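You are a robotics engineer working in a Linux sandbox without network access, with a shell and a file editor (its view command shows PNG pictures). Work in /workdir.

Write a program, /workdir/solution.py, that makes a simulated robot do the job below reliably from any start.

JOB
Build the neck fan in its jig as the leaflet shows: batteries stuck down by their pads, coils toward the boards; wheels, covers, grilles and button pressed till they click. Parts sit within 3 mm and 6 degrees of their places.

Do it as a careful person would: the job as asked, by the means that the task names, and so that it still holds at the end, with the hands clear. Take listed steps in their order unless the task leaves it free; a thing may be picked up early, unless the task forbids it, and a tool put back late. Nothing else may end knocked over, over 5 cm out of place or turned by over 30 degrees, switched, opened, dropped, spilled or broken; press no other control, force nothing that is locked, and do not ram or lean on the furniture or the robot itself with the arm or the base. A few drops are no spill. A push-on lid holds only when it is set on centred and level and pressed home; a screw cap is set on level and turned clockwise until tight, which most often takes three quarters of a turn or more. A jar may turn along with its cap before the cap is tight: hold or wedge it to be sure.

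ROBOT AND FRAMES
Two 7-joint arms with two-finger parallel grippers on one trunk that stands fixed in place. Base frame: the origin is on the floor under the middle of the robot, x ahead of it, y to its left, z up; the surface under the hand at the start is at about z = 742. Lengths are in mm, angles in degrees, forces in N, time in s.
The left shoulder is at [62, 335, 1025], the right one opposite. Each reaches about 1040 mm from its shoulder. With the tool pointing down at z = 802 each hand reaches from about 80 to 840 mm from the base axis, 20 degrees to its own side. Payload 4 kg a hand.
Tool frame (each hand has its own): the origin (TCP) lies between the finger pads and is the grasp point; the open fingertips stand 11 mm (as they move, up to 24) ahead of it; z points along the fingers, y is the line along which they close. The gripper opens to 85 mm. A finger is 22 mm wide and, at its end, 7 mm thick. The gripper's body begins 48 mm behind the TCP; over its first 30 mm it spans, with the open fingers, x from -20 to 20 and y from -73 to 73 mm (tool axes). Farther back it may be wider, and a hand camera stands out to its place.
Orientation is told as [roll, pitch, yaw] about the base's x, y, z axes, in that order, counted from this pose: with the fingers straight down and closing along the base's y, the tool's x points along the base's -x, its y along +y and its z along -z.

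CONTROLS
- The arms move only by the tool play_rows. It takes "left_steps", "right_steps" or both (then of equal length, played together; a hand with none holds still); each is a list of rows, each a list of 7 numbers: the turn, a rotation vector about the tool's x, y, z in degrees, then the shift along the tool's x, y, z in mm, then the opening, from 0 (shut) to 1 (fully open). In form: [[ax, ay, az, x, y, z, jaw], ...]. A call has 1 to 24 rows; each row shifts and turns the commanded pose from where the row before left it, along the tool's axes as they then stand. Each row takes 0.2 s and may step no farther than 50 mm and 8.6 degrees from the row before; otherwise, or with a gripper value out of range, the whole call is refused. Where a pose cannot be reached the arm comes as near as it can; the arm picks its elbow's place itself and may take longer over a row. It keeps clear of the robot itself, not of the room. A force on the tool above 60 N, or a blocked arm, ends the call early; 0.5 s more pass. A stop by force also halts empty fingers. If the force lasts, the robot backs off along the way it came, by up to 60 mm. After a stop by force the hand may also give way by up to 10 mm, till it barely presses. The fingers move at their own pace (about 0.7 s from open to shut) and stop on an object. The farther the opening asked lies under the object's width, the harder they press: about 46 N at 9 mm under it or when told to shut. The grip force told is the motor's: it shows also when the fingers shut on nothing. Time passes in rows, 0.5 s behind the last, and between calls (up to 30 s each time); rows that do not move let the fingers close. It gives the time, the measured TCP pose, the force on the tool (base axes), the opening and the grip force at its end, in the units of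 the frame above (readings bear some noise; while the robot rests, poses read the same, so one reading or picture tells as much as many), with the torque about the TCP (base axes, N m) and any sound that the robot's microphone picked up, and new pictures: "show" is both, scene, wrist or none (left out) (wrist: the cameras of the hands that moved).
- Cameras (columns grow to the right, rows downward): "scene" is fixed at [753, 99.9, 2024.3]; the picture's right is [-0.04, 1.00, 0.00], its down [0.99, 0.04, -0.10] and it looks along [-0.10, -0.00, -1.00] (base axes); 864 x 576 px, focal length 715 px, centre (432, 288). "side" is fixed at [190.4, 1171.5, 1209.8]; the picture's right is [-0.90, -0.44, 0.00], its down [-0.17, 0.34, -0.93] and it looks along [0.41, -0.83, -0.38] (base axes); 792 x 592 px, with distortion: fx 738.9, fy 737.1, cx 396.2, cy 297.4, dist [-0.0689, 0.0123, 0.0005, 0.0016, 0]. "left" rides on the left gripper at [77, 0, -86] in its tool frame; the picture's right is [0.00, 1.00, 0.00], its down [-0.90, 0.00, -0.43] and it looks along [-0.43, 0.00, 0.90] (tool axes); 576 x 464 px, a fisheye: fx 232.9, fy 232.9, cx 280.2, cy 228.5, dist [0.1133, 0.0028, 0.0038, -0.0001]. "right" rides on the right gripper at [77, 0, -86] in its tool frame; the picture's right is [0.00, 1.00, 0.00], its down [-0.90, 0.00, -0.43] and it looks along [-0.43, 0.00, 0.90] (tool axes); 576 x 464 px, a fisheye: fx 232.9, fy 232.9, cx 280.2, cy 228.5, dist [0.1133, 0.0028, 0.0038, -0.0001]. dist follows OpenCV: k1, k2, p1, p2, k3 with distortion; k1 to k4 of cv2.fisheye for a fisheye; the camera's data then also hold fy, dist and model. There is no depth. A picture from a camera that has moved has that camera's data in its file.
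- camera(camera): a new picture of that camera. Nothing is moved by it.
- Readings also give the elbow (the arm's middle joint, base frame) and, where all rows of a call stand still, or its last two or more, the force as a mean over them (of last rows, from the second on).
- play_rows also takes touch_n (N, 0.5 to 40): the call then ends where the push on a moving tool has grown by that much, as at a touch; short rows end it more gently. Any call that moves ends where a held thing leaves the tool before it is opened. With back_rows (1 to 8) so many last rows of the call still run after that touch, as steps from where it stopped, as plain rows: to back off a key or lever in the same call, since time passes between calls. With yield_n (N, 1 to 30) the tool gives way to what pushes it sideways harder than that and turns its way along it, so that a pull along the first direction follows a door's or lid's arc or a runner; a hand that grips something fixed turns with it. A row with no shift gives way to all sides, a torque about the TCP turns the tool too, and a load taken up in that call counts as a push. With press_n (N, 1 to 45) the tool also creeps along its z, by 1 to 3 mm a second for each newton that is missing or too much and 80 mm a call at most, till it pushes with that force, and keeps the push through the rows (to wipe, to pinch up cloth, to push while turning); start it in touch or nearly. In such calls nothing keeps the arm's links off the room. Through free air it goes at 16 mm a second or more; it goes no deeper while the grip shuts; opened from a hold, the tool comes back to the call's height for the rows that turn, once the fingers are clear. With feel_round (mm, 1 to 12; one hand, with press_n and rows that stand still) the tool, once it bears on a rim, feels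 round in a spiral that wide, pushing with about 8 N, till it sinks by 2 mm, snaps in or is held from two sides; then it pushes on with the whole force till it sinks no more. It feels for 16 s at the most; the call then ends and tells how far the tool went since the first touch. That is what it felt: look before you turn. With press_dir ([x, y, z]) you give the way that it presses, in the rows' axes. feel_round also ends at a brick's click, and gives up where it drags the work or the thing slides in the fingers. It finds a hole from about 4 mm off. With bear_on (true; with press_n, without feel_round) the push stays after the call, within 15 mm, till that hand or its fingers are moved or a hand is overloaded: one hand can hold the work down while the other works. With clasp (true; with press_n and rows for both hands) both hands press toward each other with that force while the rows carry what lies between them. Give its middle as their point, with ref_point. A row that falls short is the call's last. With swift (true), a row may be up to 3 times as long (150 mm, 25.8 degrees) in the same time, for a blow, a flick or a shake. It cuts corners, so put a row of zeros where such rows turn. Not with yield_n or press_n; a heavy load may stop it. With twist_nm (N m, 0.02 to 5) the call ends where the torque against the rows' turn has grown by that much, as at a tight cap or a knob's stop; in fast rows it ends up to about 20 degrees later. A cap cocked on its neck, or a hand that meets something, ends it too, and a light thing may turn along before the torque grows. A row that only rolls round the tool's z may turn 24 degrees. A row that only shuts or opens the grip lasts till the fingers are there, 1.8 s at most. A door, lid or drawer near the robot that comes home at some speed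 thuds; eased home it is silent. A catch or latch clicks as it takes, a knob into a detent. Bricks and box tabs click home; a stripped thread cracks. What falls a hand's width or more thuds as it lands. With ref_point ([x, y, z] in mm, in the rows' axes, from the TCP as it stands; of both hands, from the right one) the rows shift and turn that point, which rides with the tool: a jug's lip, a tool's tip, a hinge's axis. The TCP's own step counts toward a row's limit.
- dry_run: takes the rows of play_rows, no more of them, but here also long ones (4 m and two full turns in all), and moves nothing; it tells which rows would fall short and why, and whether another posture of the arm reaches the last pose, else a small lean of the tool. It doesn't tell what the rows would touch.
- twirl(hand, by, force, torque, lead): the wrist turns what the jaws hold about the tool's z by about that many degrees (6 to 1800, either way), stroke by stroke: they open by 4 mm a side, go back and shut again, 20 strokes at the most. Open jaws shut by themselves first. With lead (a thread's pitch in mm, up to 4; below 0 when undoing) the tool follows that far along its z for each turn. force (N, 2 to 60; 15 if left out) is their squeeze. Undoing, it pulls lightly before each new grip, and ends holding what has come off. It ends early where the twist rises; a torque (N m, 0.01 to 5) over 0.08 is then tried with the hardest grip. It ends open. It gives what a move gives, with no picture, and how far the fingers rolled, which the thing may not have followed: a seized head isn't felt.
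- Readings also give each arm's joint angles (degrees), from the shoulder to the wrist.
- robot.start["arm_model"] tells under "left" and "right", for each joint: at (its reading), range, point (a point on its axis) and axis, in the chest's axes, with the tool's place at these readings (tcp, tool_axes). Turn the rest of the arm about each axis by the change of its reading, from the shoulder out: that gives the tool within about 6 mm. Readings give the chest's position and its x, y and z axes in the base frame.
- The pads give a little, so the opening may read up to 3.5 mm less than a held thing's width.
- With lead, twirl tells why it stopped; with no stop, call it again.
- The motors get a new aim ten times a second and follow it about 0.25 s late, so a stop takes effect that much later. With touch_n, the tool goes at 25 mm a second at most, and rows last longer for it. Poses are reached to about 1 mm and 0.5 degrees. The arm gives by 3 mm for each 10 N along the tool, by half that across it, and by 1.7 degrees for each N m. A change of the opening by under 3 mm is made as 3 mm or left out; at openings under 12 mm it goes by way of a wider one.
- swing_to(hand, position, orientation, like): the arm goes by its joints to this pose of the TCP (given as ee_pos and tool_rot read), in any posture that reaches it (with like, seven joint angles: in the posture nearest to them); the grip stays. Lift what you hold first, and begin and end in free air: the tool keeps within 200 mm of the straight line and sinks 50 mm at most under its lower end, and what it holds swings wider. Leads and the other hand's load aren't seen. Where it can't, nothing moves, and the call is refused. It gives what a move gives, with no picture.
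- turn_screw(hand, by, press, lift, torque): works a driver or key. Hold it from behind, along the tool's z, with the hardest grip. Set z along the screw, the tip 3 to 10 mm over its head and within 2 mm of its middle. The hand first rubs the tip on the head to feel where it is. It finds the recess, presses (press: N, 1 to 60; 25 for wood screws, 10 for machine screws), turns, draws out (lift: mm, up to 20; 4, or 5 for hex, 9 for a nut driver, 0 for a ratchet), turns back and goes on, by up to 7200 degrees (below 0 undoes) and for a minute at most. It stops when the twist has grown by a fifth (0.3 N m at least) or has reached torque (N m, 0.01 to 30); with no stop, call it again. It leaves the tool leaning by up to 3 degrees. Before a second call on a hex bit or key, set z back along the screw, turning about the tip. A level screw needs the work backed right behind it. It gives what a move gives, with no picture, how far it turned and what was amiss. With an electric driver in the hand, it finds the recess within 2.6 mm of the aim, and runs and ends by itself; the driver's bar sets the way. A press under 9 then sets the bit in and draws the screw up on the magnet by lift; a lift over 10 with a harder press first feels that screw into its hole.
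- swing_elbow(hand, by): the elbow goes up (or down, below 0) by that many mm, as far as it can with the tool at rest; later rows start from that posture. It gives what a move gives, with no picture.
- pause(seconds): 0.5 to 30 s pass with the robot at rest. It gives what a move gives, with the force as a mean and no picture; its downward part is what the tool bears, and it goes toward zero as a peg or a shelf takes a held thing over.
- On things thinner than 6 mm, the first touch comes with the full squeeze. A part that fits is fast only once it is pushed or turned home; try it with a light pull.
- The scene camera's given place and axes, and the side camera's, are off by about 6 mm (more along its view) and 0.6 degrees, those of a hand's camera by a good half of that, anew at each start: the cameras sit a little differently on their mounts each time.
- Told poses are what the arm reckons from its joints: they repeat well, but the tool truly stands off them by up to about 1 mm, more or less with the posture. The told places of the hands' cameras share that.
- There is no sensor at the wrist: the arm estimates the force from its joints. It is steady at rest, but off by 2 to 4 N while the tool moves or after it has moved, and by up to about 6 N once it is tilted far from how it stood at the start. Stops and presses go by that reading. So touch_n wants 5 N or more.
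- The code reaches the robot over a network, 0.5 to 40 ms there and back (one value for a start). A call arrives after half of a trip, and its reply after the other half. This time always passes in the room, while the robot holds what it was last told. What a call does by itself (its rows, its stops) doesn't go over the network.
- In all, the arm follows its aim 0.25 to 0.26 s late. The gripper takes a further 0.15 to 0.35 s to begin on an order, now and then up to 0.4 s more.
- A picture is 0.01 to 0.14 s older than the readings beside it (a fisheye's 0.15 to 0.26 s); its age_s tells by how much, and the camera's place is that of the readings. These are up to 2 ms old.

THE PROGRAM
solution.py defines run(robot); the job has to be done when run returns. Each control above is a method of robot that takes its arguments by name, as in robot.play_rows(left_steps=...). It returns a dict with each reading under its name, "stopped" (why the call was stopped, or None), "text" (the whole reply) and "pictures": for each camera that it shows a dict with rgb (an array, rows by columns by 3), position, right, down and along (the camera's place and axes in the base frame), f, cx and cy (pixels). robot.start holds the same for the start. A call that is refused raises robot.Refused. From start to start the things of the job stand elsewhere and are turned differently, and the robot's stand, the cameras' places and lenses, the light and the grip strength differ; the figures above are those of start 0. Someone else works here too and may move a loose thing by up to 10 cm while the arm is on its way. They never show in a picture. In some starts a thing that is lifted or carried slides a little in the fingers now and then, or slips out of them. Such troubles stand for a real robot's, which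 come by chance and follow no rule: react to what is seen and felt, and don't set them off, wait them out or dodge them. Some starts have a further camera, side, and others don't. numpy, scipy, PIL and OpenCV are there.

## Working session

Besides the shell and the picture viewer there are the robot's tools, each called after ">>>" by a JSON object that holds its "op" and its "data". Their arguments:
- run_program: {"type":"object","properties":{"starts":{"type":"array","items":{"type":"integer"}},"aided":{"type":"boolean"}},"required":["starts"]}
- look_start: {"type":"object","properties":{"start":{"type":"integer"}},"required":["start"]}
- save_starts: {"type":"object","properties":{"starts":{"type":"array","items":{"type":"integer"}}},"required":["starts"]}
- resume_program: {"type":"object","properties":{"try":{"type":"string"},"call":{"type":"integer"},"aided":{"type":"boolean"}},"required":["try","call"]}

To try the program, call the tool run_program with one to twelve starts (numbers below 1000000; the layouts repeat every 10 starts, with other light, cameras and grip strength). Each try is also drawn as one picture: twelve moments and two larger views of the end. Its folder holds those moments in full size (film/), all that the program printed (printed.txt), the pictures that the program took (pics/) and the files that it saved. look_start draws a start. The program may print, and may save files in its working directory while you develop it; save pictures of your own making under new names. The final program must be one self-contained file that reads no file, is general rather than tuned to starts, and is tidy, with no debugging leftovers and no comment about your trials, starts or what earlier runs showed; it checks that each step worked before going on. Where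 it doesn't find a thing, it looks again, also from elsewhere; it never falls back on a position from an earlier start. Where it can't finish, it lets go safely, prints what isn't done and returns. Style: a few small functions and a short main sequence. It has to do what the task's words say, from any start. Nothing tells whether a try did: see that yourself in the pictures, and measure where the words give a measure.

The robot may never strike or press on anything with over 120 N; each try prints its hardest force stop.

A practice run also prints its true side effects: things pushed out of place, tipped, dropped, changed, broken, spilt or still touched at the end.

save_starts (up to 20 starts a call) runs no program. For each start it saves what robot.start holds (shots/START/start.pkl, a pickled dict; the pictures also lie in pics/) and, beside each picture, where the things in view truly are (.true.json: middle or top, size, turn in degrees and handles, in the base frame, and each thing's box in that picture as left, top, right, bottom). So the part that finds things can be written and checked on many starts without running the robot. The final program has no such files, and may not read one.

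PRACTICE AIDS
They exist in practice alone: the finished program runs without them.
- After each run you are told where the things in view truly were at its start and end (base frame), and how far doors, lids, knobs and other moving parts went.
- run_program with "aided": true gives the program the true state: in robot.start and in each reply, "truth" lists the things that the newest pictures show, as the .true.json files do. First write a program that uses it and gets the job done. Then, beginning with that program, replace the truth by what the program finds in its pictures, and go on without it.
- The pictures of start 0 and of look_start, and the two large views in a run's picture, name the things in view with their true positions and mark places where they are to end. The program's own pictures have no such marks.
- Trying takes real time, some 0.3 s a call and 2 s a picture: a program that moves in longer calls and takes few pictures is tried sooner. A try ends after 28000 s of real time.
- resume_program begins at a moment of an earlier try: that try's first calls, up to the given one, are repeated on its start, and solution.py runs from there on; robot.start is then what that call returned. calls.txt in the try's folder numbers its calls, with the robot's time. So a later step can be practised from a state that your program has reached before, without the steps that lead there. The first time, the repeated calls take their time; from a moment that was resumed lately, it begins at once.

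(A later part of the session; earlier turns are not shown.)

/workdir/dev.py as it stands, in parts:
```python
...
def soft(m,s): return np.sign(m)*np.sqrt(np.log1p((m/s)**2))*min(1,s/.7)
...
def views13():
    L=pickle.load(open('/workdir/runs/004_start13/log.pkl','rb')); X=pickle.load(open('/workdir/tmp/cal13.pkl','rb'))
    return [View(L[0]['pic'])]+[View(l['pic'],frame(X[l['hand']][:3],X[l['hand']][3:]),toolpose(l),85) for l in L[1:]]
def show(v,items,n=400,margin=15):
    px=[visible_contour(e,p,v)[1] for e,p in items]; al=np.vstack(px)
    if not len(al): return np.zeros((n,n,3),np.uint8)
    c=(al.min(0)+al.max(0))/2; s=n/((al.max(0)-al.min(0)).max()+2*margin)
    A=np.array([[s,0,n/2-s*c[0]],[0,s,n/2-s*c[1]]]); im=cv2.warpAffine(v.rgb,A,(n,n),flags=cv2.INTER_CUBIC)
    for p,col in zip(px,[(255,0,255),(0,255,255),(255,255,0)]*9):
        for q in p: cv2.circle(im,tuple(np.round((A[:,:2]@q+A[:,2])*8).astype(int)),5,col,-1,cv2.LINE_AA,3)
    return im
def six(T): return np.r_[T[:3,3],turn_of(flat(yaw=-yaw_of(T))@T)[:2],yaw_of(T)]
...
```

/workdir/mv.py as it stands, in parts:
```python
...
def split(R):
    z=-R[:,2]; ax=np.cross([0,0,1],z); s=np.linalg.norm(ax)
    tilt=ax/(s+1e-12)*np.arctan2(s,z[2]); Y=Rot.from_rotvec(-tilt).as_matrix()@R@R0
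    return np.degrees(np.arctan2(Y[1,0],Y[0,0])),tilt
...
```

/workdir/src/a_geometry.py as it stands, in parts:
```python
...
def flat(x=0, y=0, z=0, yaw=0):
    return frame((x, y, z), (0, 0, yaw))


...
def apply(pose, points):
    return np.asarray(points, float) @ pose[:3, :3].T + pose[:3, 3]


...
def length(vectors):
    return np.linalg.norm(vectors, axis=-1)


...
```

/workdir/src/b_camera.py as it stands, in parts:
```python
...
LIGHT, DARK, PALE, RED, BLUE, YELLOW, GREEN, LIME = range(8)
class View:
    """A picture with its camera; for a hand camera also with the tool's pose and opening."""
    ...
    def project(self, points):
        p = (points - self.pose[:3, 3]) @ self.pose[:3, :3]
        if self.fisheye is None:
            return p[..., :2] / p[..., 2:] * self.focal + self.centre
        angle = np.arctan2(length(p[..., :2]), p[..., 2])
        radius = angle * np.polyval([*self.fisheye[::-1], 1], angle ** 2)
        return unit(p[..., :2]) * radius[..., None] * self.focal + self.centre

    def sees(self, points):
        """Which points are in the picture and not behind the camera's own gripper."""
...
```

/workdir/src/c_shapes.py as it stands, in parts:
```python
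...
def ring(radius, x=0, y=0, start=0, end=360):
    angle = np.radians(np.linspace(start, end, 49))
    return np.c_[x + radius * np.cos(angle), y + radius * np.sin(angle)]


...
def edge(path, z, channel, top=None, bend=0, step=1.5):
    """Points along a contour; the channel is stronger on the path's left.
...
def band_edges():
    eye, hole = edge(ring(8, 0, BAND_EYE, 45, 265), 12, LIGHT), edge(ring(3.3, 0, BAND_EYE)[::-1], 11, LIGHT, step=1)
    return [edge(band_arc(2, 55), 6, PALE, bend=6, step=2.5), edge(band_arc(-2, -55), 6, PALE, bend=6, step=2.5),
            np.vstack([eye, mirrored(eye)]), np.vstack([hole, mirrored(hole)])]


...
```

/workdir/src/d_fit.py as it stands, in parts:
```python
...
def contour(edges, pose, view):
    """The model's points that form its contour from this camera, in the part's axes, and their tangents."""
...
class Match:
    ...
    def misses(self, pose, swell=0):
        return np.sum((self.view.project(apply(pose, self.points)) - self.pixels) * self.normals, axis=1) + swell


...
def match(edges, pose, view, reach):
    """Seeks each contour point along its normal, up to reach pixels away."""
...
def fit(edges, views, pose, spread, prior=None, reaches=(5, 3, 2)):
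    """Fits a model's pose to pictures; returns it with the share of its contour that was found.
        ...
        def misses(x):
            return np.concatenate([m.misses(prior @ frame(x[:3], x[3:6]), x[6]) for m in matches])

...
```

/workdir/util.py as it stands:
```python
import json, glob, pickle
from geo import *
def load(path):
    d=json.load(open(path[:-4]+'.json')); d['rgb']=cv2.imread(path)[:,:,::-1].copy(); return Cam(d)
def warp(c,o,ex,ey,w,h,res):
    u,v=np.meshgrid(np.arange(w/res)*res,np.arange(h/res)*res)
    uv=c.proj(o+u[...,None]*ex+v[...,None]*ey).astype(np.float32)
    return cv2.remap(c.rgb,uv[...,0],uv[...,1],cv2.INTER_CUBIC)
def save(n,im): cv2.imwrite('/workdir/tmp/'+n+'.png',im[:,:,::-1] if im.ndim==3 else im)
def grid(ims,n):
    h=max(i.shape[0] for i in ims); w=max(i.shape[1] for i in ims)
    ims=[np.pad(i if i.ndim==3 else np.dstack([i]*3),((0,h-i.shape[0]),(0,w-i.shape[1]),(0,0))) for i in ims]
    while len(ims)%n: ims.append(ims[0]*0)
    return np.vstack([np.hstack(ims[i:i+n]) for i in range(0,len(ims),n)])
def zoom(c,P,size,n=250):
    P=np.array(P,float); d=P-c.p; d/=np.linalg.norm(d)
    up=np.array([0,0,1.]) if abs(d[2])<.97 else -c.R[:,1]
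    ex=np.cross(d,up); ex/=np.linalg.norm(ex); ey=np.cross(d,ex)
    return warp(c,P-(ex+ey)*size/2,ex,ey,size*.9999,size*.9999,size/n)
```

>>> {"op": "run_program", "data": {"starts": [10,11,12,3,14,15,16,17,18,19], "aided": true}}

```text
start 10: the program ran to its end; ended at 110 s after 58 calls; force stops 0; side effects: none; picture: runs/007_start10/film.png
truly, at the start (base frame, mm): left bare shell middle [642.0, 320.0, 756.0], turned -84.0 degrees; blower motor middle [472.0, 174.0, 751.0], turned 168.0 degrees; window plate middle [697.0, 605.0, 749.0], turned -142.0 degrees; padded battery middle [870.0, -160.0, 754.0], turned 140.0 degrees; charging board middle [853.0, 471.0, 749.0], turned -64.0 degrees; right bare shell middle [710.0, -54.0, 756.0], turned -84.0 degrees; blower motor middle [744.0, -303.0, 751.0], turned 34.0 degrees; window plate middle [596.0, -311.0, 749.0], turned 4.0 degrees; padded battery middle [707.0, -377.0, 754.0], turned 131.0 degrees; control board middle [735.0, -243.0, 749.0], turned -55.0 degrees; neck band middle [575.0, 408.0, 751.0], turned -163.0 degrees; blower wheel middle [594.0, 691.0, 751.0], turned -60.0 degrees; left shell cover middle [352.0, 285.0, 752.0], turned -170.0 degrees; blue intake grille middle [712.0, 412.0, 749.0], turned -76.0 degrees; blower wheel middle [958.0, -305.0, 751.0], turned 148.0 degrees; right shell cover middle [699.0, -154.0, 754.0], turned -89.0 degrees
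truly, at the end (base frame, mm): left bare shell middle [642.0, 320.0, 756.0], turned -84.0 degrees; blower motor middle [472.0, 174.0, 751.0], turned 168.0 degrees; window plate middle [697.0, 605.0, 749.0], turned -142.0 degrees; padded battery middle [870.0, -160.0, 754.0], turned 140.0 degrees; charging board middle [853.0, 471.0, 749.0], turned -64.0 degrees; right bare shell middle [710.0, -54.0, 756.0], turned -84.0 degrees; blower motor middle [744.0, -303.0, 751.0], turned 34.0 degrees; window plate middle [596.0, -311.0, 749.0], turned 4.0 degrees; padded battery middle [707.0, -377.0, 754.0], turned 131.0 degrees; control board middle [735.0, -243.0, 749.0], turned -55.0 degrees; neck band middle [575.0, 408.0, 751.0], turned -163.0 degrees; blower wheel middle [594.0, 691.0, 751.0], turned -60.0 degrees; left shell cover middle [352.0, 285.0, 752.0], turned -170.0 degrees; blue intake grille middle [712.0, 412.0, 749.0], turned -76.0 degrees; blower wheel middle [958.0, -305.0, 751.0], turned 148.0 degrees; right shell cover middle [699.0, -154.0, 754.0], turned -89.0 degrees

start 11: the program ran to its end; ended at 112 s after 59 calls; force stops 0; side effects: none; picture: runs/007_start11/film.png
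truly, at the start (base frame, mm): left bare shell middle [418.0, 155.0, 757.0], turned -158.0 degrees; blower motor middle [579.0, 688.0, 753.0], turned -60.0 degrees; window plate middle [677.0, 533.0, 751.0], turned -22.0 degrees; padded battery middle [760.0, -316.0, 756.0], turned -157.0 degrees; charging board middle [658.0, 428.0, 751.0], turned -59.0 degrees; right bare shell middle [615.0, 27.0, 757.0], turned -89.0 degrees; blower motor middle [423.0, 14.0, 753.0], turned 44.0 degrees; window plate middle [809.0, -296.0, 751.0], turned 10.0 degrees; padded battery middle [500.0, -133.0, 755.0], turned -85.0 degrees; control board middle [681.0, -251.0, 751.0], turned -76.0 degrees; neck band middle [808.0, 689.0, 752.0], turned -9.0 degrees; blower wheel middle [526.0, 468.0, 752.0], turned -76.0 degrees; left shell cover middle [408.0, 411.0, 753.0], turned 20.0 degrees; blue intake grille middle [577.0, 627.0, 750.0], turned 14.0 degrees; blower wheel middle [600.0, -181.0, 752.0], turned 53.0 degrees; right shell cover middle [649.0, -66.0, 755.0], turned -85.0 degrees
truly, at the end (base frame, mm): left bare shell middle [418.0, 155.0, 757.0], turned -158.0 degrees; blower motor middle [579.0, 688.0, 753.0], turned -60.0 degrees; window plate middle [677.0, 533.0, 751.0], turned -22.0 degrees; padded battery middle [760.0, -316.0, 756.0], turned -157.0 degrees; charging board middle [658.0, 428.0, 751.0], turned -59.0 degrees; right bare shell middle [615.0, 27.0, 757.0], turned -89.0 degrees; blower motor middle [423.0, 14.0, 753.0], turned 44.0 degrees; window plate middle [809.0, -296.0, 751.0], turned 10.0 degrees; padded battery middle [500.0, -133.0, 755.0], turned -85.0 degrees; control board middle [681.0, -251.0, 751.0], turned -76.0 degrees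; neck band middle [808.0, 689.0, 752.0], turned -9.0 degrees; blower wheel middle [526.0, 468.0, 752.0], turned -76.0 degrees; left shell cover middle [408.0, 411.0, 753.0], turned 20.0 degrees; blue intake grille middle [577.0, 627.0, 750.0], turned 14.0 degrees; blower wheel middle [600.0, -181.0, 752.0], turned 53.0 degrees; right shell cover middle [649.0, -66.0, 755.0], turned -85.0 degrees

start 12: the program ran to its end; ended at 111 s after 58 calls; force stops 0; side effects: none; picture: runs/007_start12/film.png
truly, at the start (base frame, mm): left bare shell middle [651.0, 231.0, 755.0], turned -91.0 degrees; blower motor middle [380.0, 192.0, 751.0], turned 41.0 degrees; window plate middle [514.0, 421.0, 749.0], turned -79.0 degrees; padded battery middle [783.0, -432.0, 754.0], turned 64.0 degrees; charging board middle [812.0, 367.0, 749.0], turned 115.0 degrees; right bare shell middle [405.0, 48.0, 755.0], turned -166.0 degrees; blower motor middle [628.0, -125.0, 751.0], turned -77.0 degrees; window plate middle [716.0, -142.0, 749.0], turned 160.0 degrees; padded battery middle [628.0, -384.0, 754.0], turned 78.0 degrees; control board middle [874.0, -197.0, 749.0], turned -147.0 degrees; neck band middle [801.0, 494.0, 750.0], turned -87.0 degrees; blower wheel middle [890.0, 331.0, 750.0], turned 62.0 degrees; left shell cover middle [663.0, 335.0, 751.0], turned -86.0 degrees; blue intake grille middle [587.0, 442.0, 748.0], turned -15.0 degrees; blower wheel middle [462.0, -340.0, 750.0], turned 139.0 degrees; right shell cover middle [434.0, -206.0, 753.0], turned 116.0 degrees
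truly, at the end (base frame, mm): left bare shell middle [651.0, 231.0, 755.0], turned -91.0 degrees; blower motor middle [380.0, 192.0, 751.0], turned 41.0 degrees; window plate middle [514.0, 421.0, 749.0], turned -79.0 degrees; padded battery middle [783.0, -432.0, 754.0], turned 64.0 degrees; charging board middle [812.0, 367.0, 749.0], turned 115.0 degrees; right bare shell middle [405.0, 48.0, 755.0], turned -166.0 degrees; blower motor middle [628.0, -125.0, 751.0], turned -77.0 degrees; window plate middle [716.0, -142.0, 749.0], turned 160.0 degrees; padded battery middle [628.0, -384.0, 754.0], turned 78.0 degrees; control board middle [874.0, -197.0, 749.0], turned -147.0 degrees; neck band middle [801.0, 494.0, 750.0], turned -87.0 degrees; blower wheel middle [890.0, 331.0, 750.0], turned 62.0 degrees; left shell cover middle [663.0, 335.0, 751.0], turned -86.0 degrees; blue intake grille middle [587.0, 442.0, 748.0], turned -15.0 degrees; blower wheel middle [462.0, -340.0, 750.0], turned 139.0 degrees; right shell cover middle [434.0, -206.0, 753.0], turned 116.0 degrees

start 3: the program ran to its end; ended at 112 s after 58 calls; force stops 0; side effects: none; picture: runs/007_start3/film.png
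truly, at the start (base frame, mm): left bare shell middle [476.0, 27.0, 742.0], turned -171.0 degrees; blower motor middle [627.0, 367.0, 737.0], turned 133.0 degrees; window plate middle [522.0, 430.0, 735.0], turned 82.0 degrees; padded battery middle [668.0, -307.0, 740.0], turned 59.0 degrees; charging board middle [655.0, 103.0, 735.0], turned -35.0 degrees; right bare shell middle [388.0, -191.0, 742.0], turned 0.0 degrees; blower motor middle [606.0, -471.0, 737.0], turned -168.0 degrees; window plate middle [695.0, -529.0, 735.0], turned -178.0 degrees; padded battery middle [738.0, -215.0, 746.0], turned 91.0 degrees; control board middle [731.0, -315.0, 735.0], turned 169.0 degrees; neck band middle [717.0, 252.0, 737.0], turned -174.0 degrees; blower wheel middle [690.0, 471.0, 737.0], turned 141.0 degrees; left shell cover middle [481.0, 257.0, 738.0], turned -102.0 degrees; blue intake grille middle [932.0, 283.0, 735.0], turned 26.0 degrees; blower wheel middle [815.0, -329.0, 737.0], turned -97.0 degrees; right shell cover middle [391.0, -434.0, 740.0], turned -30.0 degrees
truly, at the end (base frame, mm): left bare shell middle [476.0, 27.0, 742.0], turned -171.0 degrees; blower motor middle [627.0, 367.0, 737.0], turned 133.0 degrees; window plate middle [522.0, 430.0, 735.0], turned 82.0 degrees; padded battery middle [668.0, -307.0, 740.0], turned 59.0 degrees; charging board middle [655.0, 103.0, 735.0], turned -35.0 degrees; right bare shell middle [388.0, -191.0, 742.0], turned 0.0 degrees; blower motor middle [606.0, -471.0, 737.0], turned -168.0 degrees; window plate middle [695.0, -529.0, 735.0], turned -178.0 degrees; padded battery middle [738.0, -215.0, 746.0], turned 91.0 degrees; control board middle [731.0, -315.0, 735.0], turned 169.0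 degrees; neck band middle [717.0, 252.0, 737.0], turned -174.0 degrees; blower wheel middle [690.0, 471.0, 737.0], turned 141.0 degrees; left shell cover middle [481.0, 257.0, 738.0], turned -102.0 degrees; blue intake grille middle [932.0, 283.0, 735.0], turned 26.0 degrees; blower wheel middle [815.0, -329.0, 737.0], turned -97.0 degrees; right shell cover middle [391.0, -434.0, 740.0], turned -30.0 degrees

start 14: the program ran to its end; ended at 108 s after 59 calls; force stops 0; side effects: none; picture: runs/007_start14/film.png
truly, at the start (base frame, mm): left bare shell middle [693.0, 178.0, 753.0], turned -105.0 degrees; blower motor middle [718.0, 533.0, 749.0], turned 18.0 degrees; window plate middle [498.0, 222.0, 747.0], turned -76.0 degrees; padded battery middle [549.0, -388.0, 752.0], turned 94.0 degrees; charging board middle [849.0, 156.0, 747.0], turned -44.0 degrees; right bare shell middle [447.0, -157.0, 753.0], turned -42.0 degrees; blower motor middle [612.0, -443.0, 749.0], turned 6.0 degrees; window plate middle [630.0, -333.0, 747.0], turned -86.0 degrees; padded battery middle [701.0, -329.0, 752.0], turned -101.0 degrees; control board middle [659.0, -402.0, 747.0], turned -71.0 degrees; neck band middle [844.0, 429.0, 748.0], turned -46.0 degrees; blower wheel middle [371.0, 201.0, 749.0], turned 24.0 degrees; left shell cover middle [752.0, 292.0, 750.0], turned -97.0 degrees; blue intake grille middle [642.0, 422.0, 747.0], turned -158.0 degrees; blower wheel middle [517.0, -494.0, 749.0], turned 31.0 degrees; right shell cover middle [695.0, -200.0, 751.0], turned 62.0 degrees
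truly, at the end (base frame, mm): left bare shell middle [693.0, 178.0, 753.0], turned -105.0 degrees; blower motor middle [718.0, 533.0, 749.0], turned 18.0 degrees; window plate middle [498.0, 222.0, 747.0], turned -76.0 degrees; padded battery middle [549.0, -388.0, 752.0], turned 94.0 degrees; charging board middle [849.0, 156.0, 747.0], turned -44.0 degrees; right bare shell middle [447.0, -157.0, 753.0], turned -42.0 degrees; blower motor middle [612.0, -443.0, 749.0], turned 6.0 degrees; window plate middle [630.0, -333.0, 747.0], turned -86.0 degrees; padded battery middle [701.0, -329.0, 752.0], turned -101.0 degrees; control board middle [659.0, -402.0, 747.0], turned -71.0 degrees; neck band middle [844.0, 429.0, 748.0], turned -46.0 degrees; blower wheel middle [371.0, 201.0, 749.0], turned 24.0 degrees; left shell cover middle [752.0, 292.0, 750.0], turned -97.0 degrees; blue intake grille middle [642.0, 422.0, 747.0], turned -158.0 degrees; blower wheel middle [517.0, -494.0, 749.0], turned 31.0 degrees; right shell cover middle [695.0, -200.0, 751.0], turned 62.0 degrees

start 15: the program ran to its end; ended at 114 s after 58 calls; force stops 0; side effects: none; picture: runs/007_start15/film.png
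truly, at the start (base frame, mm): left bare shell middle [393.0, 328.0, 755.0], turned 94.0 degrees; blower motor middle [660.0, 410.0, 750.0], turned -39.0 degrees; window plate middle [813.0, 596.0, 748.0], turned -64.0 degrees; padded battery middle [442.0, -212.0, 753.0], turned -149.0 degrees; charging board middle [324.0, 549.0, 748.0], turned -62.0 degrees; right bare shell middle [590.0, -28.0, 755.0], turned -90.0 degrees; blower motor middle [489.0, -223.0, 750.0], turned -57.0 degrees; window plate middle [299.0, -28.0, 748.0], turned -62.0 degrees; padded battery middle [726.0, -63.0, 753.0], turned 101.0 degrees; control board middle [690.0, -301.0, 748.0], turned -54.0 degrees; neck band middle [797.0, 408.0, 750.0], turned -41.0 degrees; blower wheel middle [512.0, 677.0, 750.0], turned 132.0 degrees; left shell cover middle [466.0, 467.0, 751.0], turned 106.0 degrees; blue intake grille middle [735.0, 540.0, 748.0], turned 156.0 degrees; blower wheel middle [620.0, -198.0, 750.0], turned -91.0 degrees; right shell cover middle [590.0, -116.0, 753.0], turned -90.0 degrees
truly, at the end (base frame, mm): left bare shell middle [393.0, 328.0, 755.0], turned 94.0 degrees; blower motor middle [660.0, 410.0, 750.0], turned -39.0 degrees; window plate middle [813.0, 596.0, 748.0], turned -64.0 degrees; padded battery middle [442.0, -212.0, 753.0], turned -149.0 degrees; charging board middle [324.0, 549.0, 748.0], turned -62.0 degrees; right bare shell middle [590.0, -28.0, 755.0], turned -90.0 degrees; blower motor middle [489.0, -223.0, 750.0], turned -57.0 degrees; window plate middle [299.0, -28.0, 748.0], turned -62.0 degrees; padded battery middle [726.0, -63.0, 753.0], turned 101.0 degrees; control board middle [690.0, -301.0, 748.0], turned -54.0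 degrees; neck band middle [797.0, 408.0, 750.0], turned -41.0 degrees; blower wheel middle [512.0, 677.0, 750.0], turned 132.0 degrees; left shell cover middle [466.0, 467.0, 751.0], turned 106.0 degrees; blue intake grille middle [735.0, 540.0, 748.0], turned 156.0 degrees; blower wheel middle [620.0, -198.0, 750.0], turned -91.0 degrees; right shell cover middle [590.0, -116.0, 753.0], turned -90.0 degrees

start 16: the program ran to its end; ended at 114 s after 59 calls; force stops 0; side effects: none; picture: runs/007_start16/film.png
truly, at the start (base frame, mm): left bare shell middle [377.0, 144.0, 745.0], turned -173.0 degrees; blower motor middle [607.0, 438.0, 741.0], turned -70.0 degrees; window plate middle [495.0, 473.0, 739.0], turned -122.0 degrees; padded battery middle [577.0, -293.0, 744.0], turned -53.0 degrees; charging board middle [616.0, 625.0, 739.0], turned 22.0 degrees; right bare shell middle [618.0, 8.0, 745.0], turned -94.0 degrees; blower motor middle [748.0, -38.0, 741.0], turned -152.0 degrees; window plate middle [584.0, -187.0, 739.0], turned -174.0 degrees; padded battery middle [695.0, -340.0, 744.0], turned -39.0 degrees; control board middle [662.0, -167.0, 739.0], turned -150.0 degrees; neck band middle [870.0, 635.0, 740.0], turned -24.0 degrees; blower wheel middle [514.0, 689.0, 741.0], turned -16.0 degrees; left shell cover middle [389.0, 586.0, 742.0], turned -75.0 degrees; blue intake grille middle [758.0, 562.0, 739.0], turned -173.0 degrees; blower wheel middle [557.0, -115.0, 741.0], turned -164.0 degrees; right shell cover middle [396.0, -126.0, 743.0], turned -38.0 degrees
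truly, at the end (base frame, mm): left bare shell middle [377.0, 144.0, 745.0], turned -173.0 degrees; blower motor middle [607.0, 438.0, 741.0], turned -70.0 degrees; window plate middle [495.0, 473.0, 739.0], turned -122.0 degrees; padded battery middle [577.0, -293.0, 744.0], turned -53.0 degrees; charging board middle [616.0, 625.0, 739.0], turned 22.0 degrees; right bare shell middle [618.0, 8.0, 745.0], turned -94.0 degrees; blower motor middle [748.0, -38.0, 741.0], turned -152.0 degrees; window plate middle [584.0, -187.0, 739.0], turned -174.0 degrees; padded battery middle [695.0, -340.0, 744.0], turned -39.0 degrees; control board middle [662.0, -167.0, 739.0], turned -150.0 degrees; neck band middle [870.0, 635.0, 740.0], turned -24.0 degrees; blower wheel middle [514.0, 689.0, 741.0], turned -16.0 degrees; left shell cover middle [389.0, 586.0, 742.0], turned -75.0 degrees; blue intake grille middle [758.0, 562.0, 739.0], turned -173.0 degrees; blower wheel middle [557.0, -115.0, 741.0], turned -164.0 degrees; right shell cover middle [396.0, -126.0, 743.0], turned -38.0 degrees

start 17: the program ran to its end; ended at 113 s after 59 calls; force stops 0; side effects: none; picture: runs/007_start17/film.png
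truly, at the start (base frame, mm): left bare shell middle [560.0, 189.0, 744.0], turned 100.0 degrees; blower motor middle [493.0, 486.0, 740.0], turned -47.0 degrees; window plate middle [641.0, 476.0, 738.0], turned 3.0 degrees; padded battery middle [466.0, -243.0, 743.0], turned -165.0 degrees; charging board middle [523.0, 422.0, 738.0], turned 10.0 degrees; right bare shell middle [499.0, -471.0, 744.0], turned -143.0 degrees; blower motor middle [825.0, -302.0, 740.0], turned 23.0 degrees; window plate middle [565.0, -323.0, 738.0], turned -100.0 degrees; padded battery middle [806.0, -484.0, 743.0], turned 108.0 degrees; control board middle [688.0, -434.0, 738.0], turned 110.0 degrees; neck band middle [905.0, 474.0, 739.0], turned -133.0 degrees; blower wheel middle [728.0, 276.0, 739.0], turned 109.0 degrees; left shell cover middle [580.0, 324.0, 741.0], turned -69.0 degrees; blue intake grille middle [765.0, 422.0, 738.0], turned -68.0 degrees; blower wheel middle [419.0, 48.0, 739.0], turned 110.0 degrees; right shell cover middle [702.0, -204.0, 742.0], turned 157.0 degrees
truly, at the end (base frame, mm): left bare shell middle [560.0, 189.0, 744.0], turned 100.0 degrees; blower motor middle [493.0, 486.0, 740.0], turned -47.0 degrees; window plate middle [641.0, 476.0, 738.0], turned 3.0 degrees; padded battery middle [466.0, -243.0, 743.0], turned -165.0 degrees; charging board middle [523.0, 422.0, 738.0], turned 10.0 degrees; right bare shell middle [499.0, -471.0, 744.0], turned -143.0 degrees; blower motor middle [825.0, -302.0, 740.0], turned 23.0 degrees; window plate middle [565.0, -323.0, 738.0], turned -100.0 degrees; padded battery middle [806.0, -484.0, 743.0], turned 108.0 degrees; control board middle [688.0, -434.0, 738.0], turned 110.0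 degrees; neck band middle [905.0, 474.0, 739.0], turned -133.0 degrees; blower wheel middle [728.0, 276.0, 739.0], turned 109.0 degrees; left shell cover middle [580.0, 324.0, 741.0], turned -69.0 degrees; blue intake grille middle [765.0, 422.0, 738.0], turned -68.0 degrees; blower wheel middle [419.0, 48.0, 739.0], turned 110.0 degrees; right shell cover middle [702.0, -204.0, 742.0], turned 157.0 degrees

start 18: the program ran to its end; ended at 115 s after 58 calls; force stops 0; side effects: none; picture: runs/007_start18/film.png
truly, at the start (base frame, mm): left bare shell middle [412.0, 214.0, 743.0], turned 167.0 degrees; blower motor middle [540.0, 548.0, 739.0], turned -108.0 degrees; window plate middle [838.0, 455.0, 737.0], turned 57.0 degrees; padded battery middle [605.0, 112.0, 754.0], turned -92.0 degrees; charging board middle [657.0, 359.0, 737.0], turned 48.0 degrees; right bare shell middle [537.0, -120.0, 743.0], turned -77.0 degrees; blower motor middle [548.0, -281.0, 739.0], turned 165.0 degrees; window plate middle [963.0, -139.0, 737.0], turned -104.0 degrees; padded battery middle [835.0, -305.0, 742.0], turned 165.0 degrees; control board middle [646.0, -242.0, 737.0], turned 158.0 degrees; neck band middle [695.0, 626.0, 738.0], turned -135.0 degrees; blower wheel middle [439.0, 523.0, 739.0], turned -60.0 degrees; left shell cover middle [596.0, 448.0, 740.0], turned -78.0 degrees; blue intake grille middle [754.0, 417.0, 737.0], turned 45.0 degrees; blower wheel middle [537.0, -356.0, 739.0], turned 25.0 degrees; right shell cover middle [769.0, -142.0, 741.0], turned 101.0 degrees
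truly, at the end (base frame, mm): left bare shell middle [412.0, 214.0, 743.0], turned 167.0 degrees; blower motor middle [540.0, 548.0, 739.0], turned -108.0 degrees; window plate middle [838.0, 455.0, 737.0], turned 57.0 degrees; padded battery middle [605.0, 112.0, 754.0], turned -92.0 degrees; charging board middle [657.0, 359.0, 737.0], turned 48.0 degrees; right bare shell middle [537.0, -120.0, 743.0], turned -77.0 degrees; blower motor middle [548.0, -281.0, 739.0], turned 165.0 degrees; window plate middle [963.0, -139.0, 737.0], turned -104.0 degrees; padded battery middle [835.0, -305.0, 742.0], turned 165.0 degrees; control board middle [646.0, -242.0, 737.0], turned 158.0 degrees; neck band middle [695.0, 626.0, 738.0], turned -135.0 degrees; blower wheel middle [439.0, 523.0, 739.0], turned -60.0 degrees; left shell cover middle [596.0, 448.0, 740.0], turned -78.0 degrees; blue intake grille middle [754.0, 417.0, 737.0], turned 45.0 degrees; blower wheel middle [537.0, -356.0, 739.0], turned 25.0 degrees; right shell cover middle [769.0, -142.0, 741.0], turned 101.0 degrees

start 19: the program ran to its end; ended at 110 s after 58 calls; force stops 0; side effects: none; picture: runs/007_start19/film.png
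truly, at the start (base frame, mm): left bare shell middle [668.0, 287.0, 754.0], turned -89.0 degrees; blower motor middle [528.0, 406.0, 750.0], turned 20.0 degrees; window plate middle [633.0, 518.0, 748.0], turned -173.0 degrees; padded battery middle [540.0, -274.0, 753.0], turned 135.0 degrees; charging board middle [527.0, 278.0, 748.0], turned 153.0 degrees; right bare shell middle [741.0, -61.0, 754.0], turned -85.0 degrees; blower motor middle [557.0, -81.0, 750.0], turned 151.0 degrees; window plate middle [560.0, -397.0, 748.0], turned -30.0 degrees; padded battery middle [765.0, -366.0, 753.0], turned -107.0 degrees; control board middle [699.0, -327.0, 748.0], turned -131.0 degrees; neck band middle [830.0, 543.0, 749.0], turned 152.0 degrees; blower wheel middle [705.0, 593.0, 750.0], turned 6.0 degrees; left shell cover middle [713.0, 396.0, 751.0], turned -92.0 degrees; blue intake grille middle [477.0, 523.0, 748.0], turned -18.0 degrees; blower wheel middle [487.0, 32.0, 750.0], turned 85.0 degrees; right shell cover middle [683.0, -170.0, 752.0], turned -93.0 degrees
truly, at the end (base frame, mm): left bare shell middle [668.0, 287.0, 754.0], turned -89.0 degrees; blower motor middle [528.0, 406.0, 750.0], turned 20.0 degrees; window plate middle [633.0, 518.0, 748.0], turned -173.0 degrees; padded battery middle [540.0, -274.0, 753.0], turned 135.0 degrees; charging board middle [527.0, 278.0, 748.0], turned 153.0 degrees; right bare shell middle [741.0, -61.0, 754.0], turned -85.0 degrees; blower motor middle [557.0, -81.0, 750.0], turned 151.0 degrees; window plate middle [560.0, -397.0, 748.0], turned -30.0 degrees; padded battery middle [765.0, -366.0, 753.0], turned -107.0 degrees; control board middle [699.0, -327.0, 748.0], turned -131.0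 degrees; neck band middle [830.0, 543.0, 749.0], turned 152.0 degrees; blower wheel middle [705.0, 593.0, 750.0], turned 6.0 degrees; left shell cover middle [713.0, 396.0, 751.0], turned -92.0 degrees; blue intake grille middle [477.0, 523.0, 748.0], turned -18.0 degrees; blower wheel middle [487.0, 32.0, 750.0], turned 85.0 degrees; right shell cover middle [683.0, -170.0, 752.0], turned -93.0 degrees
```

```bash
cd /workdir; ls runs; grep -hE "^(left|right|\[)" runs/0{0[7-9],1?}_*/out.txt
```

```text
002_start1
003_start0
004_start13
005_start13
006_start18
007_start10
007_start11
007_start12
007_start14
007_start15
007_start16
007_start17
007_start18
007_start19
007_start3
left [-73.8  17.9   3.3 112.1  -1.6  50.1   2.2] 8.2 None
right [-74.6  18.    2.1 111.8  -0.9  50.4   1.4] 15.9 None
left shell cover left [293.9 293.9 830.8] [1.  0.3 0.1] [-0.2 -0.2 -0.3] [-11.6  19.6 -24.6 137.6  16.1  28.7 -17.9] 44.2
left bare shell left [582.  321.  834.8] [ 0.7 -1.6  0.8] [-0.1 -0.5 -0.2] [-11.5  43.8 -20.8  86.3  17.5  53.6 -13.7] 46.9
[-78.9  17.9  -3.3 112.    1.3  50.2  -1.3] 61.2
right bare shell right [654.8 -77.5 834.8] [1.6 2.9 2.6] [-0.  -0.1 -0.2] [ 15.   59.1 -20.4  52.6  18.5  71.   -8.8] 89.0
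right shell cover right [ 641.2 -169.9  832.8] [1.9 2.3 2.3] [-0.2 -0.1 -0.1] [  6.4  52.9 -18.9  66.4  17.   63.4 -10.3] 90.9
[-84.2  18.8 -10.9 111.2   4.6  50.1  -4.8] 110.4
left [-74.6  18.    2.  111.9  -0.8  50.2   1. ] 8.4 None
right [-74.3  17.9   2.4 112.1  -0.9  50.1   1.2] 16.1 None
right bare shell left [562.3  55.8 835.8] [-0.4 -0.1  1. ] [0.2 0.  0.2] [ 15.9  49.6 -24.8  75.   21.9  60.  -15.1] 45.7
left bare shell left [364.1 181.3 835.8] [-0.3  0.3  0.4] [-0.1 -0.1  0.1] [  5.1  26.7 -27.4 122.9  21.1  34.8 -21.3] 48.3
left shell cover left [349.6 397.4 831.8] [-1.   0.6  0.2] [ 0.3  0.2 -0.2] [-26.8  21.9 -17.5 131.   14.1  28.6 -15.2] 50.9
[-77.1  17.7  -0.7 112.3   0.1  50.    0.2] 68.2
right shell cover right [594.2 -90.5 833.8] [ 1.8  0.9 -0.8] [ 0.1  0.2 -0.2] [ 15.8  49.9 -16.   71.4  14.   60.4  -9. ] 97.3
[-66.8  18.   11.3 112.1  -4.2  50.5   4.3] 112.2
left [-74.7  18.    1.9 111.7  -0.9  50.4   1.2] 8.0 None
right [-73.8  17.9   3.  112.1  -1.2  50.    1.3] 15.7 None
right bare shell left [358.5  86.  833.8] [ 0.8 -1.   1.7] [ 0.2 -0.  -0.3] [ 17.   32.5 -30.9 114.4  25.7  39.9 -25.1] 42.0
left bare shell left [591.8 240.9 833.8] [ 0.1 -1.5  1.9] [ 0.2 -0.3 -0.2] [ -3.1  45.9 -22.1  82.8  19.4  55.4 -14.7] 46.7
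left shell cover left [603.  334.5 829.8] [-0.5 -1.2  1. ] [ 0.4 -0.  -0.3] [-11.8  46.  -20.2  82.6  18.2  54.7 -14. ] 52.0
[-78.8  17.9  -3.2 112.1   1.4  49.9  -1.3] 65.9
right shell cover right [ 377.  -224.9  831.8] [-1.2  0.  -0.9] [ 0.2  0.3 -0.5] [ -3.2  26.6 -27.8 124.4  22.   33.4 -21.8] 100.3
[-78.5  18.4  -3.3 111.1   1.3  50.8  -1. ] 111.0
left [-73.8  18.    2.9 111.8  -1.1  50.4   1.5] 7.9 None
right [-74.2  18.    2.4 111.8  -0.8  50.3   1.1] 16.0 None
left bare shell left [634.7 192.  831.8] [ 0.4 -1.2 -0.2] [ 0.   0.2 -0.4] [  2.4  51.5 -22.3  70.4  19.8  61.5 -13.3] 45.5
left shell cover left [692.1 295.3 828.8] [ 0.2 -1.3 -1. ] [ 0.1 -0.1 -0.1] [ -4.7  56.8 -18.5  57.7  16.8  67.9  -9.3] 53.0
[-78.1  17.8  -2.2 111.9   0.9  50.3  -0.6] 64.2
right bare shell right [ 392.2 -181.5  831.8] [-0.3  0.8 -0.6] [-0.1  0.3 -0.2] [  5.6  28.9 -24.7 119.   20.4  35.9 -19.9] 91.3
right shell cover right [ 636.2 -212.   829.8] [ 0.7  1.2 -0.8] [ 0.   0.1 -0.2] [  1.3  51.1 -20.4  71.   18.1  60.9 -11.6] 93.8
[-75.1  17.8   1.7 112.   -1.   50.    1.1] 108.5
left [-73.7  17.9   3.  112.1  -1.2  50.1   1.2] 7.7 None
right [-74.4  17.9   2.1 112.1  -0.7  50.    1. ] 15.1 None
left bare shell left [333.  328.4 833.8] [-1.9  0.6 -0.2] [ 0.2 -0.1  0.1] [-16.8  19.9 -21.4 134.7  15.8  27.7 -17.1] 40.6
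left shell cover left [409.1 447.8 829.8] [-1.6  0.4  0.1] [-0.1  0.2  0. ] [-30.9  28.2 -16.2 118.7  13.2  34.6 -12.9] 48.4
[-77.5  17.9  -1.4 112.    0.4  50.2  -0.1] 64.3
right bare shell right [537.9 -57.7 833.8] [ 0.7  0.9 -1.4] [ 0.   0.1 -0.3] [ 15.5  47.3 -25.6  80.4  22.1  57.2 -15.9] 92.3
right shell cover right [ 534.4 -138.5  831.8] [ 0.1  1.3 -1.7] [-0.1  0.1 -0. ] [  7.3  43.  -24.2  89.4  20.9  52.  -16.6] 100.7
[-75.2  18.1   0.7 111.2  -0.5  50.4   0.6] 113.6
left [-73.9  17.8   2.9 112.2  -1.1  50.    1.4] 8.7 None
right [-73.5  17.9   3.2 112.   -1.1  50.2   1.3] 16.1 None
right bare shell left [566.   38.  823.8] [ 0.7 -1.2 -1.5] [-0.  -0.2 -0.3] [ 17.9  51.8 -23.8  71.8  21.3  60.8 -14.3] 42.4
left bare shell left [325.3 174.4 823.8] [ 0.1  0.3 -0.6] [ 0.  -0.  -0.4] [ 10.6  25.3 -25.4 129.1  21.8  29.6 -23. ] 45.2
left shell cover left [341.6 549.2 820.8] [-1.1 -0.6 -0.1] [-0.  -0.2 -0.3] [-45.8  27.9 -10.1 120.9   8.9  32.   -8.9] 55.9
[-77.   17.7  -0.8 112.2   0.3  50.   -0.1] 67.5
right shell cover right [ 344.7 -157.1  821.8] [ 0.4  0.9 -0.1] [-0.1  0.2 -0.2] [  9.8  28.4 -28.  124.9  25.2  31.9 -25.1] 101.2
[-77.8  18.2  -2.2 111.8   0.6  49.8  -0.4] 114.2
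left [-74.6  17.9   2.  111.9  -0.9  50.2   1.1] 8.0 None
right [-73.9  17.9   3.  112.   -1.3  50.1   1.8] 15.6 None
left bare shell left [502.3 205.3 822.8] [-1.3  1.1  0.8] [-0.1  0.2  0.3] [ -1.1  39.1 -25.6 101.4  22.8  44.6 -19.9] 45.1
left shell cover left [520.  324.7 819.8] [-1.9  1.  -0.1] [ 0. -0.  0.] [-13.5  38.6 -21.4 101.4  19.3  43.7 -17.1] 49.6
[-78.4  18.   -2.7 111.9   1.1  50.2  -0.8] 64.7
right shell cover right [ 643.1 -215.6  820.8] [0.6 0.4 0.9] [ 0.1 -0.  -0.3] [ -0.4  53.2 -23.5  69.8  21.3  61.1 -13.5] 91.9
right bare shell right [ 441.9 -452.7  822.8] [ 1.3 -0.2  0.6] [-0.1 -0.1 -0.2] [-31.   32.8 -18.4 112.2  16.3  37.6 -15.3] 104.8
[-80.5  18.4  -5.8 111.4   2.3  50.4  -2.5] 112.5
left [-73.   17.9   3.9 112.1  -1.5  50.    1.5] 9.6 None
right [-74.4  17.9   2.5 112.   -1.1  50.1   1.6] 17.2 None
left bare shell left [355.  232.8 821.8] [-2.5  1.7 -1.5] [-0.   0.1  0.4] [ -0.9  25.4 -24.8 129.2  21.6  29.1 -22.3] 45.5
left shell cover left [537.4 435.1 818.8] [-2.5  1.5 -1.6] [-0.2 -0.1  0.1] [-23.3  40.5 -17.   95.6  15.   46.3 -12.6] 52.3
[-77.4  17.8  -1.2 111.8   0.2  50.4   0.3] 66.5
right bare shell right [ 482.1 -144.2  821.8] [1.2 2.  0.8] [ 0.   0.2 -0.1] [ 10.3  38.4 -20.  100.8  18.   43.7 -15.4] 94.1
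right shell cover right [ 711.  -157.4  819.8] [2.5 0.2 1.3] [-0.2 -0.2 -0.4] [12.  63.5 -8.9 42.9  8.5 74.2 -3.1] 101.1
[-61.   18.5  19.1 112.3  -7.8  50.4   8.2] 114.7
left [-73.9  18.    3.1 112.   -1.5  50.2   2.1] 8.3 None
right [-74.4  17.9   2.2 112.   -0.8  50.1   1.3] 16.1 None
left bare shell left [608.1 291.2 832.8] [ 0.9 -2.3  1.5] [ 0.1 -0.2 -0.4] [ -7.6  46.8 -20.8  80.3  18.2  56.4 -13.6] 47.5
left shell cover left [653.3 390.  829.8] [ 0.6 -2.6  1.4] [-0.1 -0.2 -0.1] [-14.8  52.  -17.9  68.6  15.8  61.9 -10. ] 49.5
[-78.8  17.7  -3.4 112.1   1.6  50.1  -1.6] 65.4
right bare shell right [685.2 -83.  832.8] [ 1.9  3.6 -2.2] [ 0.1 -0.  -0. ] [ 14.   63.6 -23.3  42.6  21.2  76.7  -8.4] 93.0
right shell cover right [ 624.9 -184.9  830.8] [ 2.4  3.4 -1.7] [0.1 0.1 0.1] [  2.3  51.1 -23.4  71.7  20.6  61.1 -13.4] 97.5
[-78.   18.1  -2.6 111.5   1.   50.6  -1.3] 109.8
left [-74.1  17.9   2.7 111.9  -1.2  50.3   1.7] 8.0 None
right [-73.8  17.9   3.  112.   -1.1  50.1   1.5] 15.8 None
left bare shell left [427.5  62.3 820.8] [ 0.2 -1.7  1.5] [ 0.2 -0.3 -0.2] [ 16.6  40.2 -29.6 101.6  26.8  45.6 -23.7] 43.6
left shell cover left [421.9 267.3 816.8] [ 0.6 -1.1  1.7] [ 0.1 -0.  -0.2] [ -8.2  31.7 -24.3 118.9  23.   33.9 -22.7] 50.6
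[-77.3  17.9  -1.4 112.    0.5  50.   -0.5] 65.9
right bare shell right [ 332.8 -214.4  820.8] [0.9 1.3 0.8] [-0.2  0.2 -0. ] [  2.5  25.2 -26.  131.4  24.3  27.6 -25.1] 91.4
right shell cover right [ 333.8 -416.   818.8] [1.7 0.8 0.5] [-0.2  0.3 -0. ] [-32.2  23.6 -18.5 133.2  17.8  25.1 -18.5] 103.2
[-78.9  18.1  -3.7 111.9   1.4  49.7  -1.1] 111.8grep: runs/01?_*/out.txt: No such file or directory
```

```bash
cd /workdir && cat >> dev.py <<'E'

def truepose(t):
    n=t['name']; P=flat(*t['centre'][:2],t['foot_top_z'][0],t['yaw']); s=1 if 'right' in n else -1
    if 'shell' in n: return P@flat(yaw=90)@flat(-69.4,-5.6*s)
    if 'band' in n: return P@flat(0,-19,0,90)
    if 'board' in n: return P@flat(yaw=90)
    if 'battery' in n: return P@flat(-1.5)
    return P
def logs(pat='007_*'):
    for f in sorted(glob.glob(f'/workdir/runs/{pat}/log.pkl')): yield f.split('/')[-2],pickle.load(open(f,'rb'))
def vw(l,mount=np.eye(4)): return View(l['pic'],mount,l.get('tool'),l.get('opening'))
def ortho(v,P,size,n):
    g=np.linspace(-size/2,size/2,n); X,Y=np.meshgrid(g,-g)
    return cv2.remap(v.rgb,v.project(apply(P,np.dstack([X,Y,0*X]))).astype(np.float32),None,cv2.INTER_CUBIC)
E
cat > tmp/q3.py <<'E'
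import sys; sys.path.insert(0,'/workdir')
from dev import *
ims=[]
for name,L in logs():
    S=vw(L[0]); T=L[0]['truth']
    for n in ('blower motor','control board','charging board','blower wheel','blue intake grille','padded battery','neck band'):
        l=[l for l in L if l['tag']==n][-1]; t=min([t for t in T if t['name']==n],key=lambda t:length(t['centre']-apply(l['tool'],(60,0,80))))
        ims+=[ortho(S,flat(*t['centre']),90,124),ortho(vw(l),flat(*t['centre']),60 if n[:3] not in('pad','nec') else 90,124)]
save('a',grid(ims,14))
E
python3 tmp/q3.py
```

```text
(no output)
```

View /workdir/tmp/a.png

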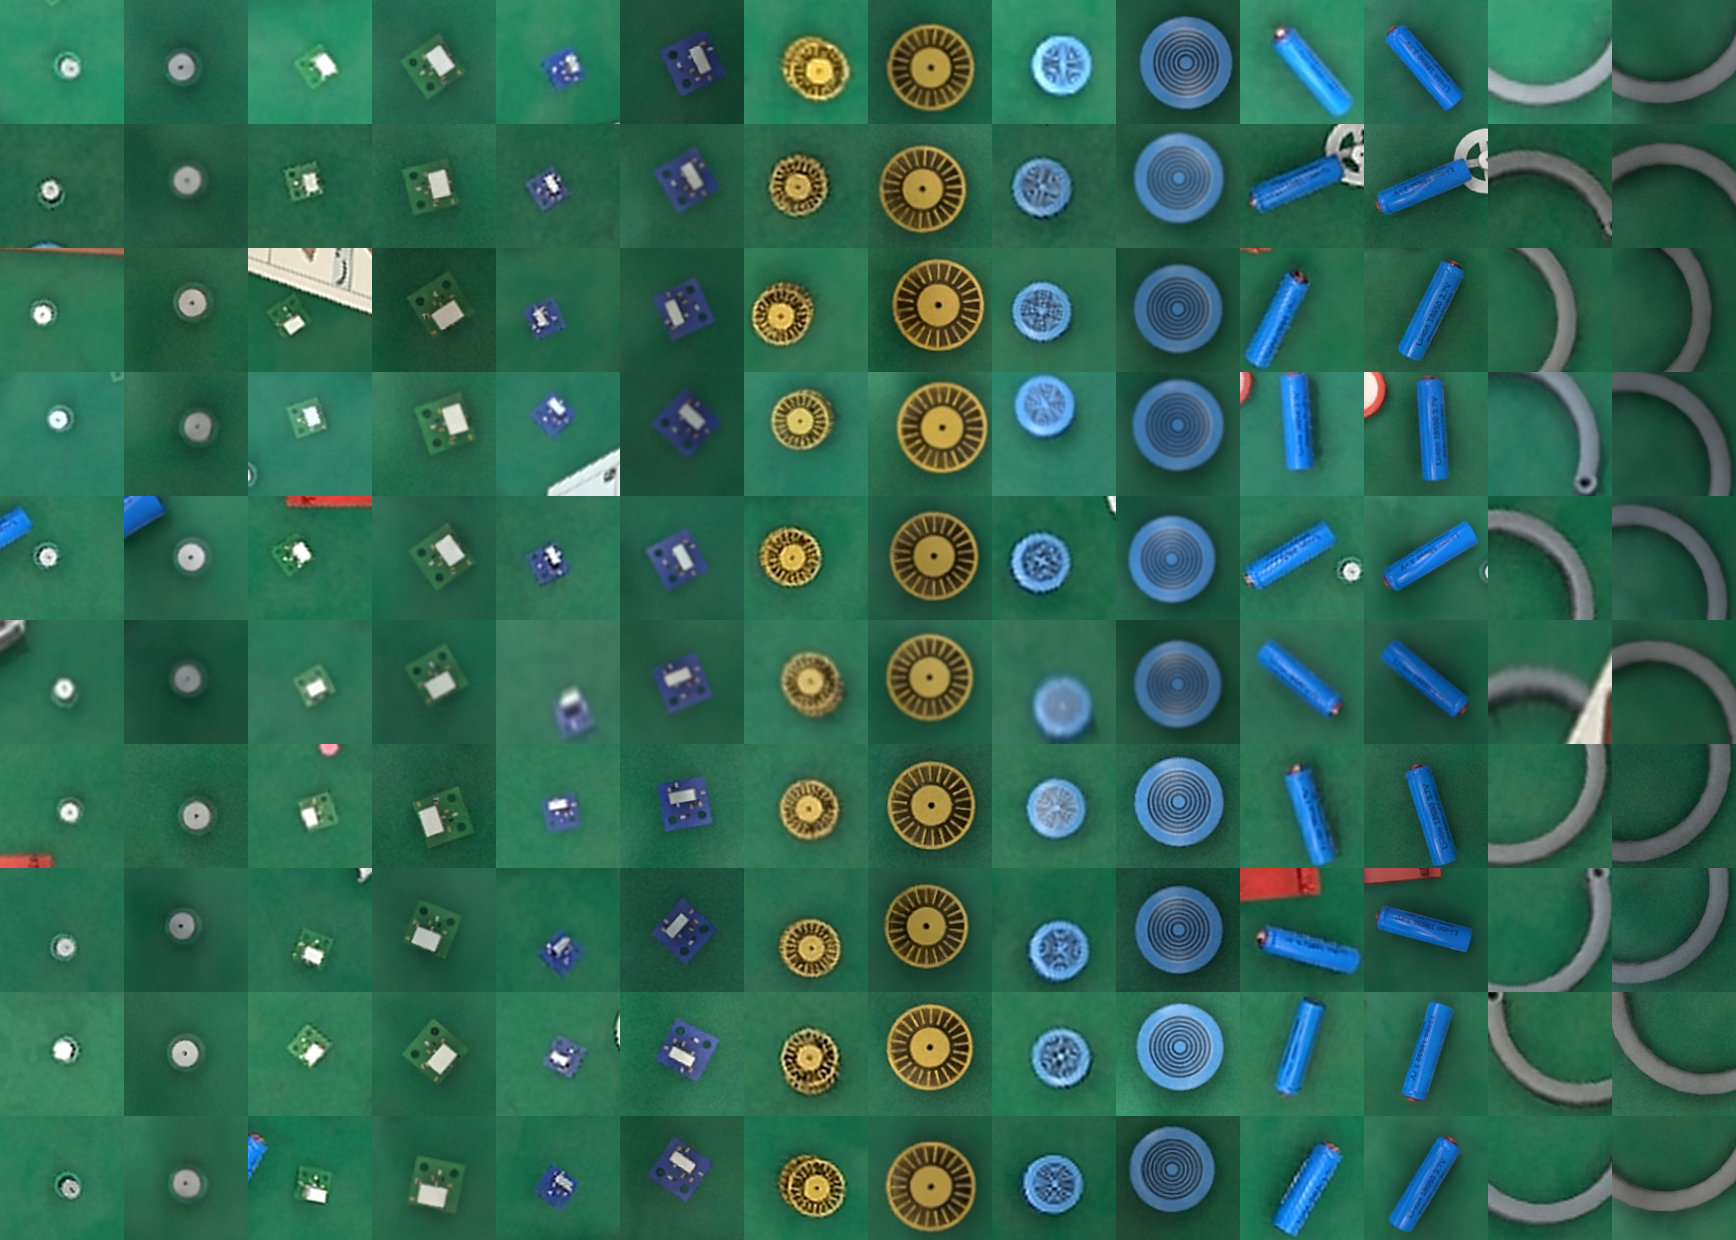

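```bash
cd /workdir && cat > tmp/q4.py <<'E'
import sys; sys.path.insert(0,'/workdir')
from dev import *
V=views13(); Z=743; vs=V[140:152]
g=band_edges(); p=flat(717,252,Z,-174)@flat(0,-19,0,90)
p,q=fit(np.vstack(g[2:]),vs,p,[5,5,.01,.01,.01,3],reaches=(8,5,3,2)); print(six(p),q)
def mod(x):
    R,c,o,b,z=x
    return np.vstack([edge(ring(R+o,c,0,-55,55),z,PALE,bend=b,step=(R+o)*1.92/50),edge(ring(R-o,c,0,55,-55),z,PALE,bend=b,step=(R-o)*1.92/50)])
x=np.array([68.3,-27,1,6,6.])
for reach in (10,6,3,2):
    M=[(v,v.sees(apply(p,contour(mod(x),p,v)[0])),match(mod(x),p,v,reach)) for v in vs]
    def res(x,raw=False):
        r=[];w=[]
        for v,s,m in M:
            m.points=contour(mod(x),p,v)[0][s]; r.append(m.misses(p)); w.append(m.weights)
        r,w=np.concatenate(r),np.concatenate(w)
        return r if raw else w*soft(r,reach/4)
    x=least_squares(res,x).x; print(x,np.median(abs(res(x,True))))
ims=[show(v,[(mod(x),p),(np.vstack(g[2:]),p)],430) for v in vs[:8]]
save('a',grid(ims,4))
E
python3 tmp/q4.py
```

```text
[714.74 271.01 743.     0.     0.   -84.27] 0.9884864658465754
[ 65.65 -26.49  -1.64   9.36   6.28] 0.40852388819536745
[ 65.64 -26.47  -1.64   9.37   6.27] 0.40668882032231224
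[ 65.66 -26.48  -1.68   9.42   6.27] 0.39870028582890116
[ 65.69 -26.5   -1.74   9.49   6.27] 0.39561998226747064
```

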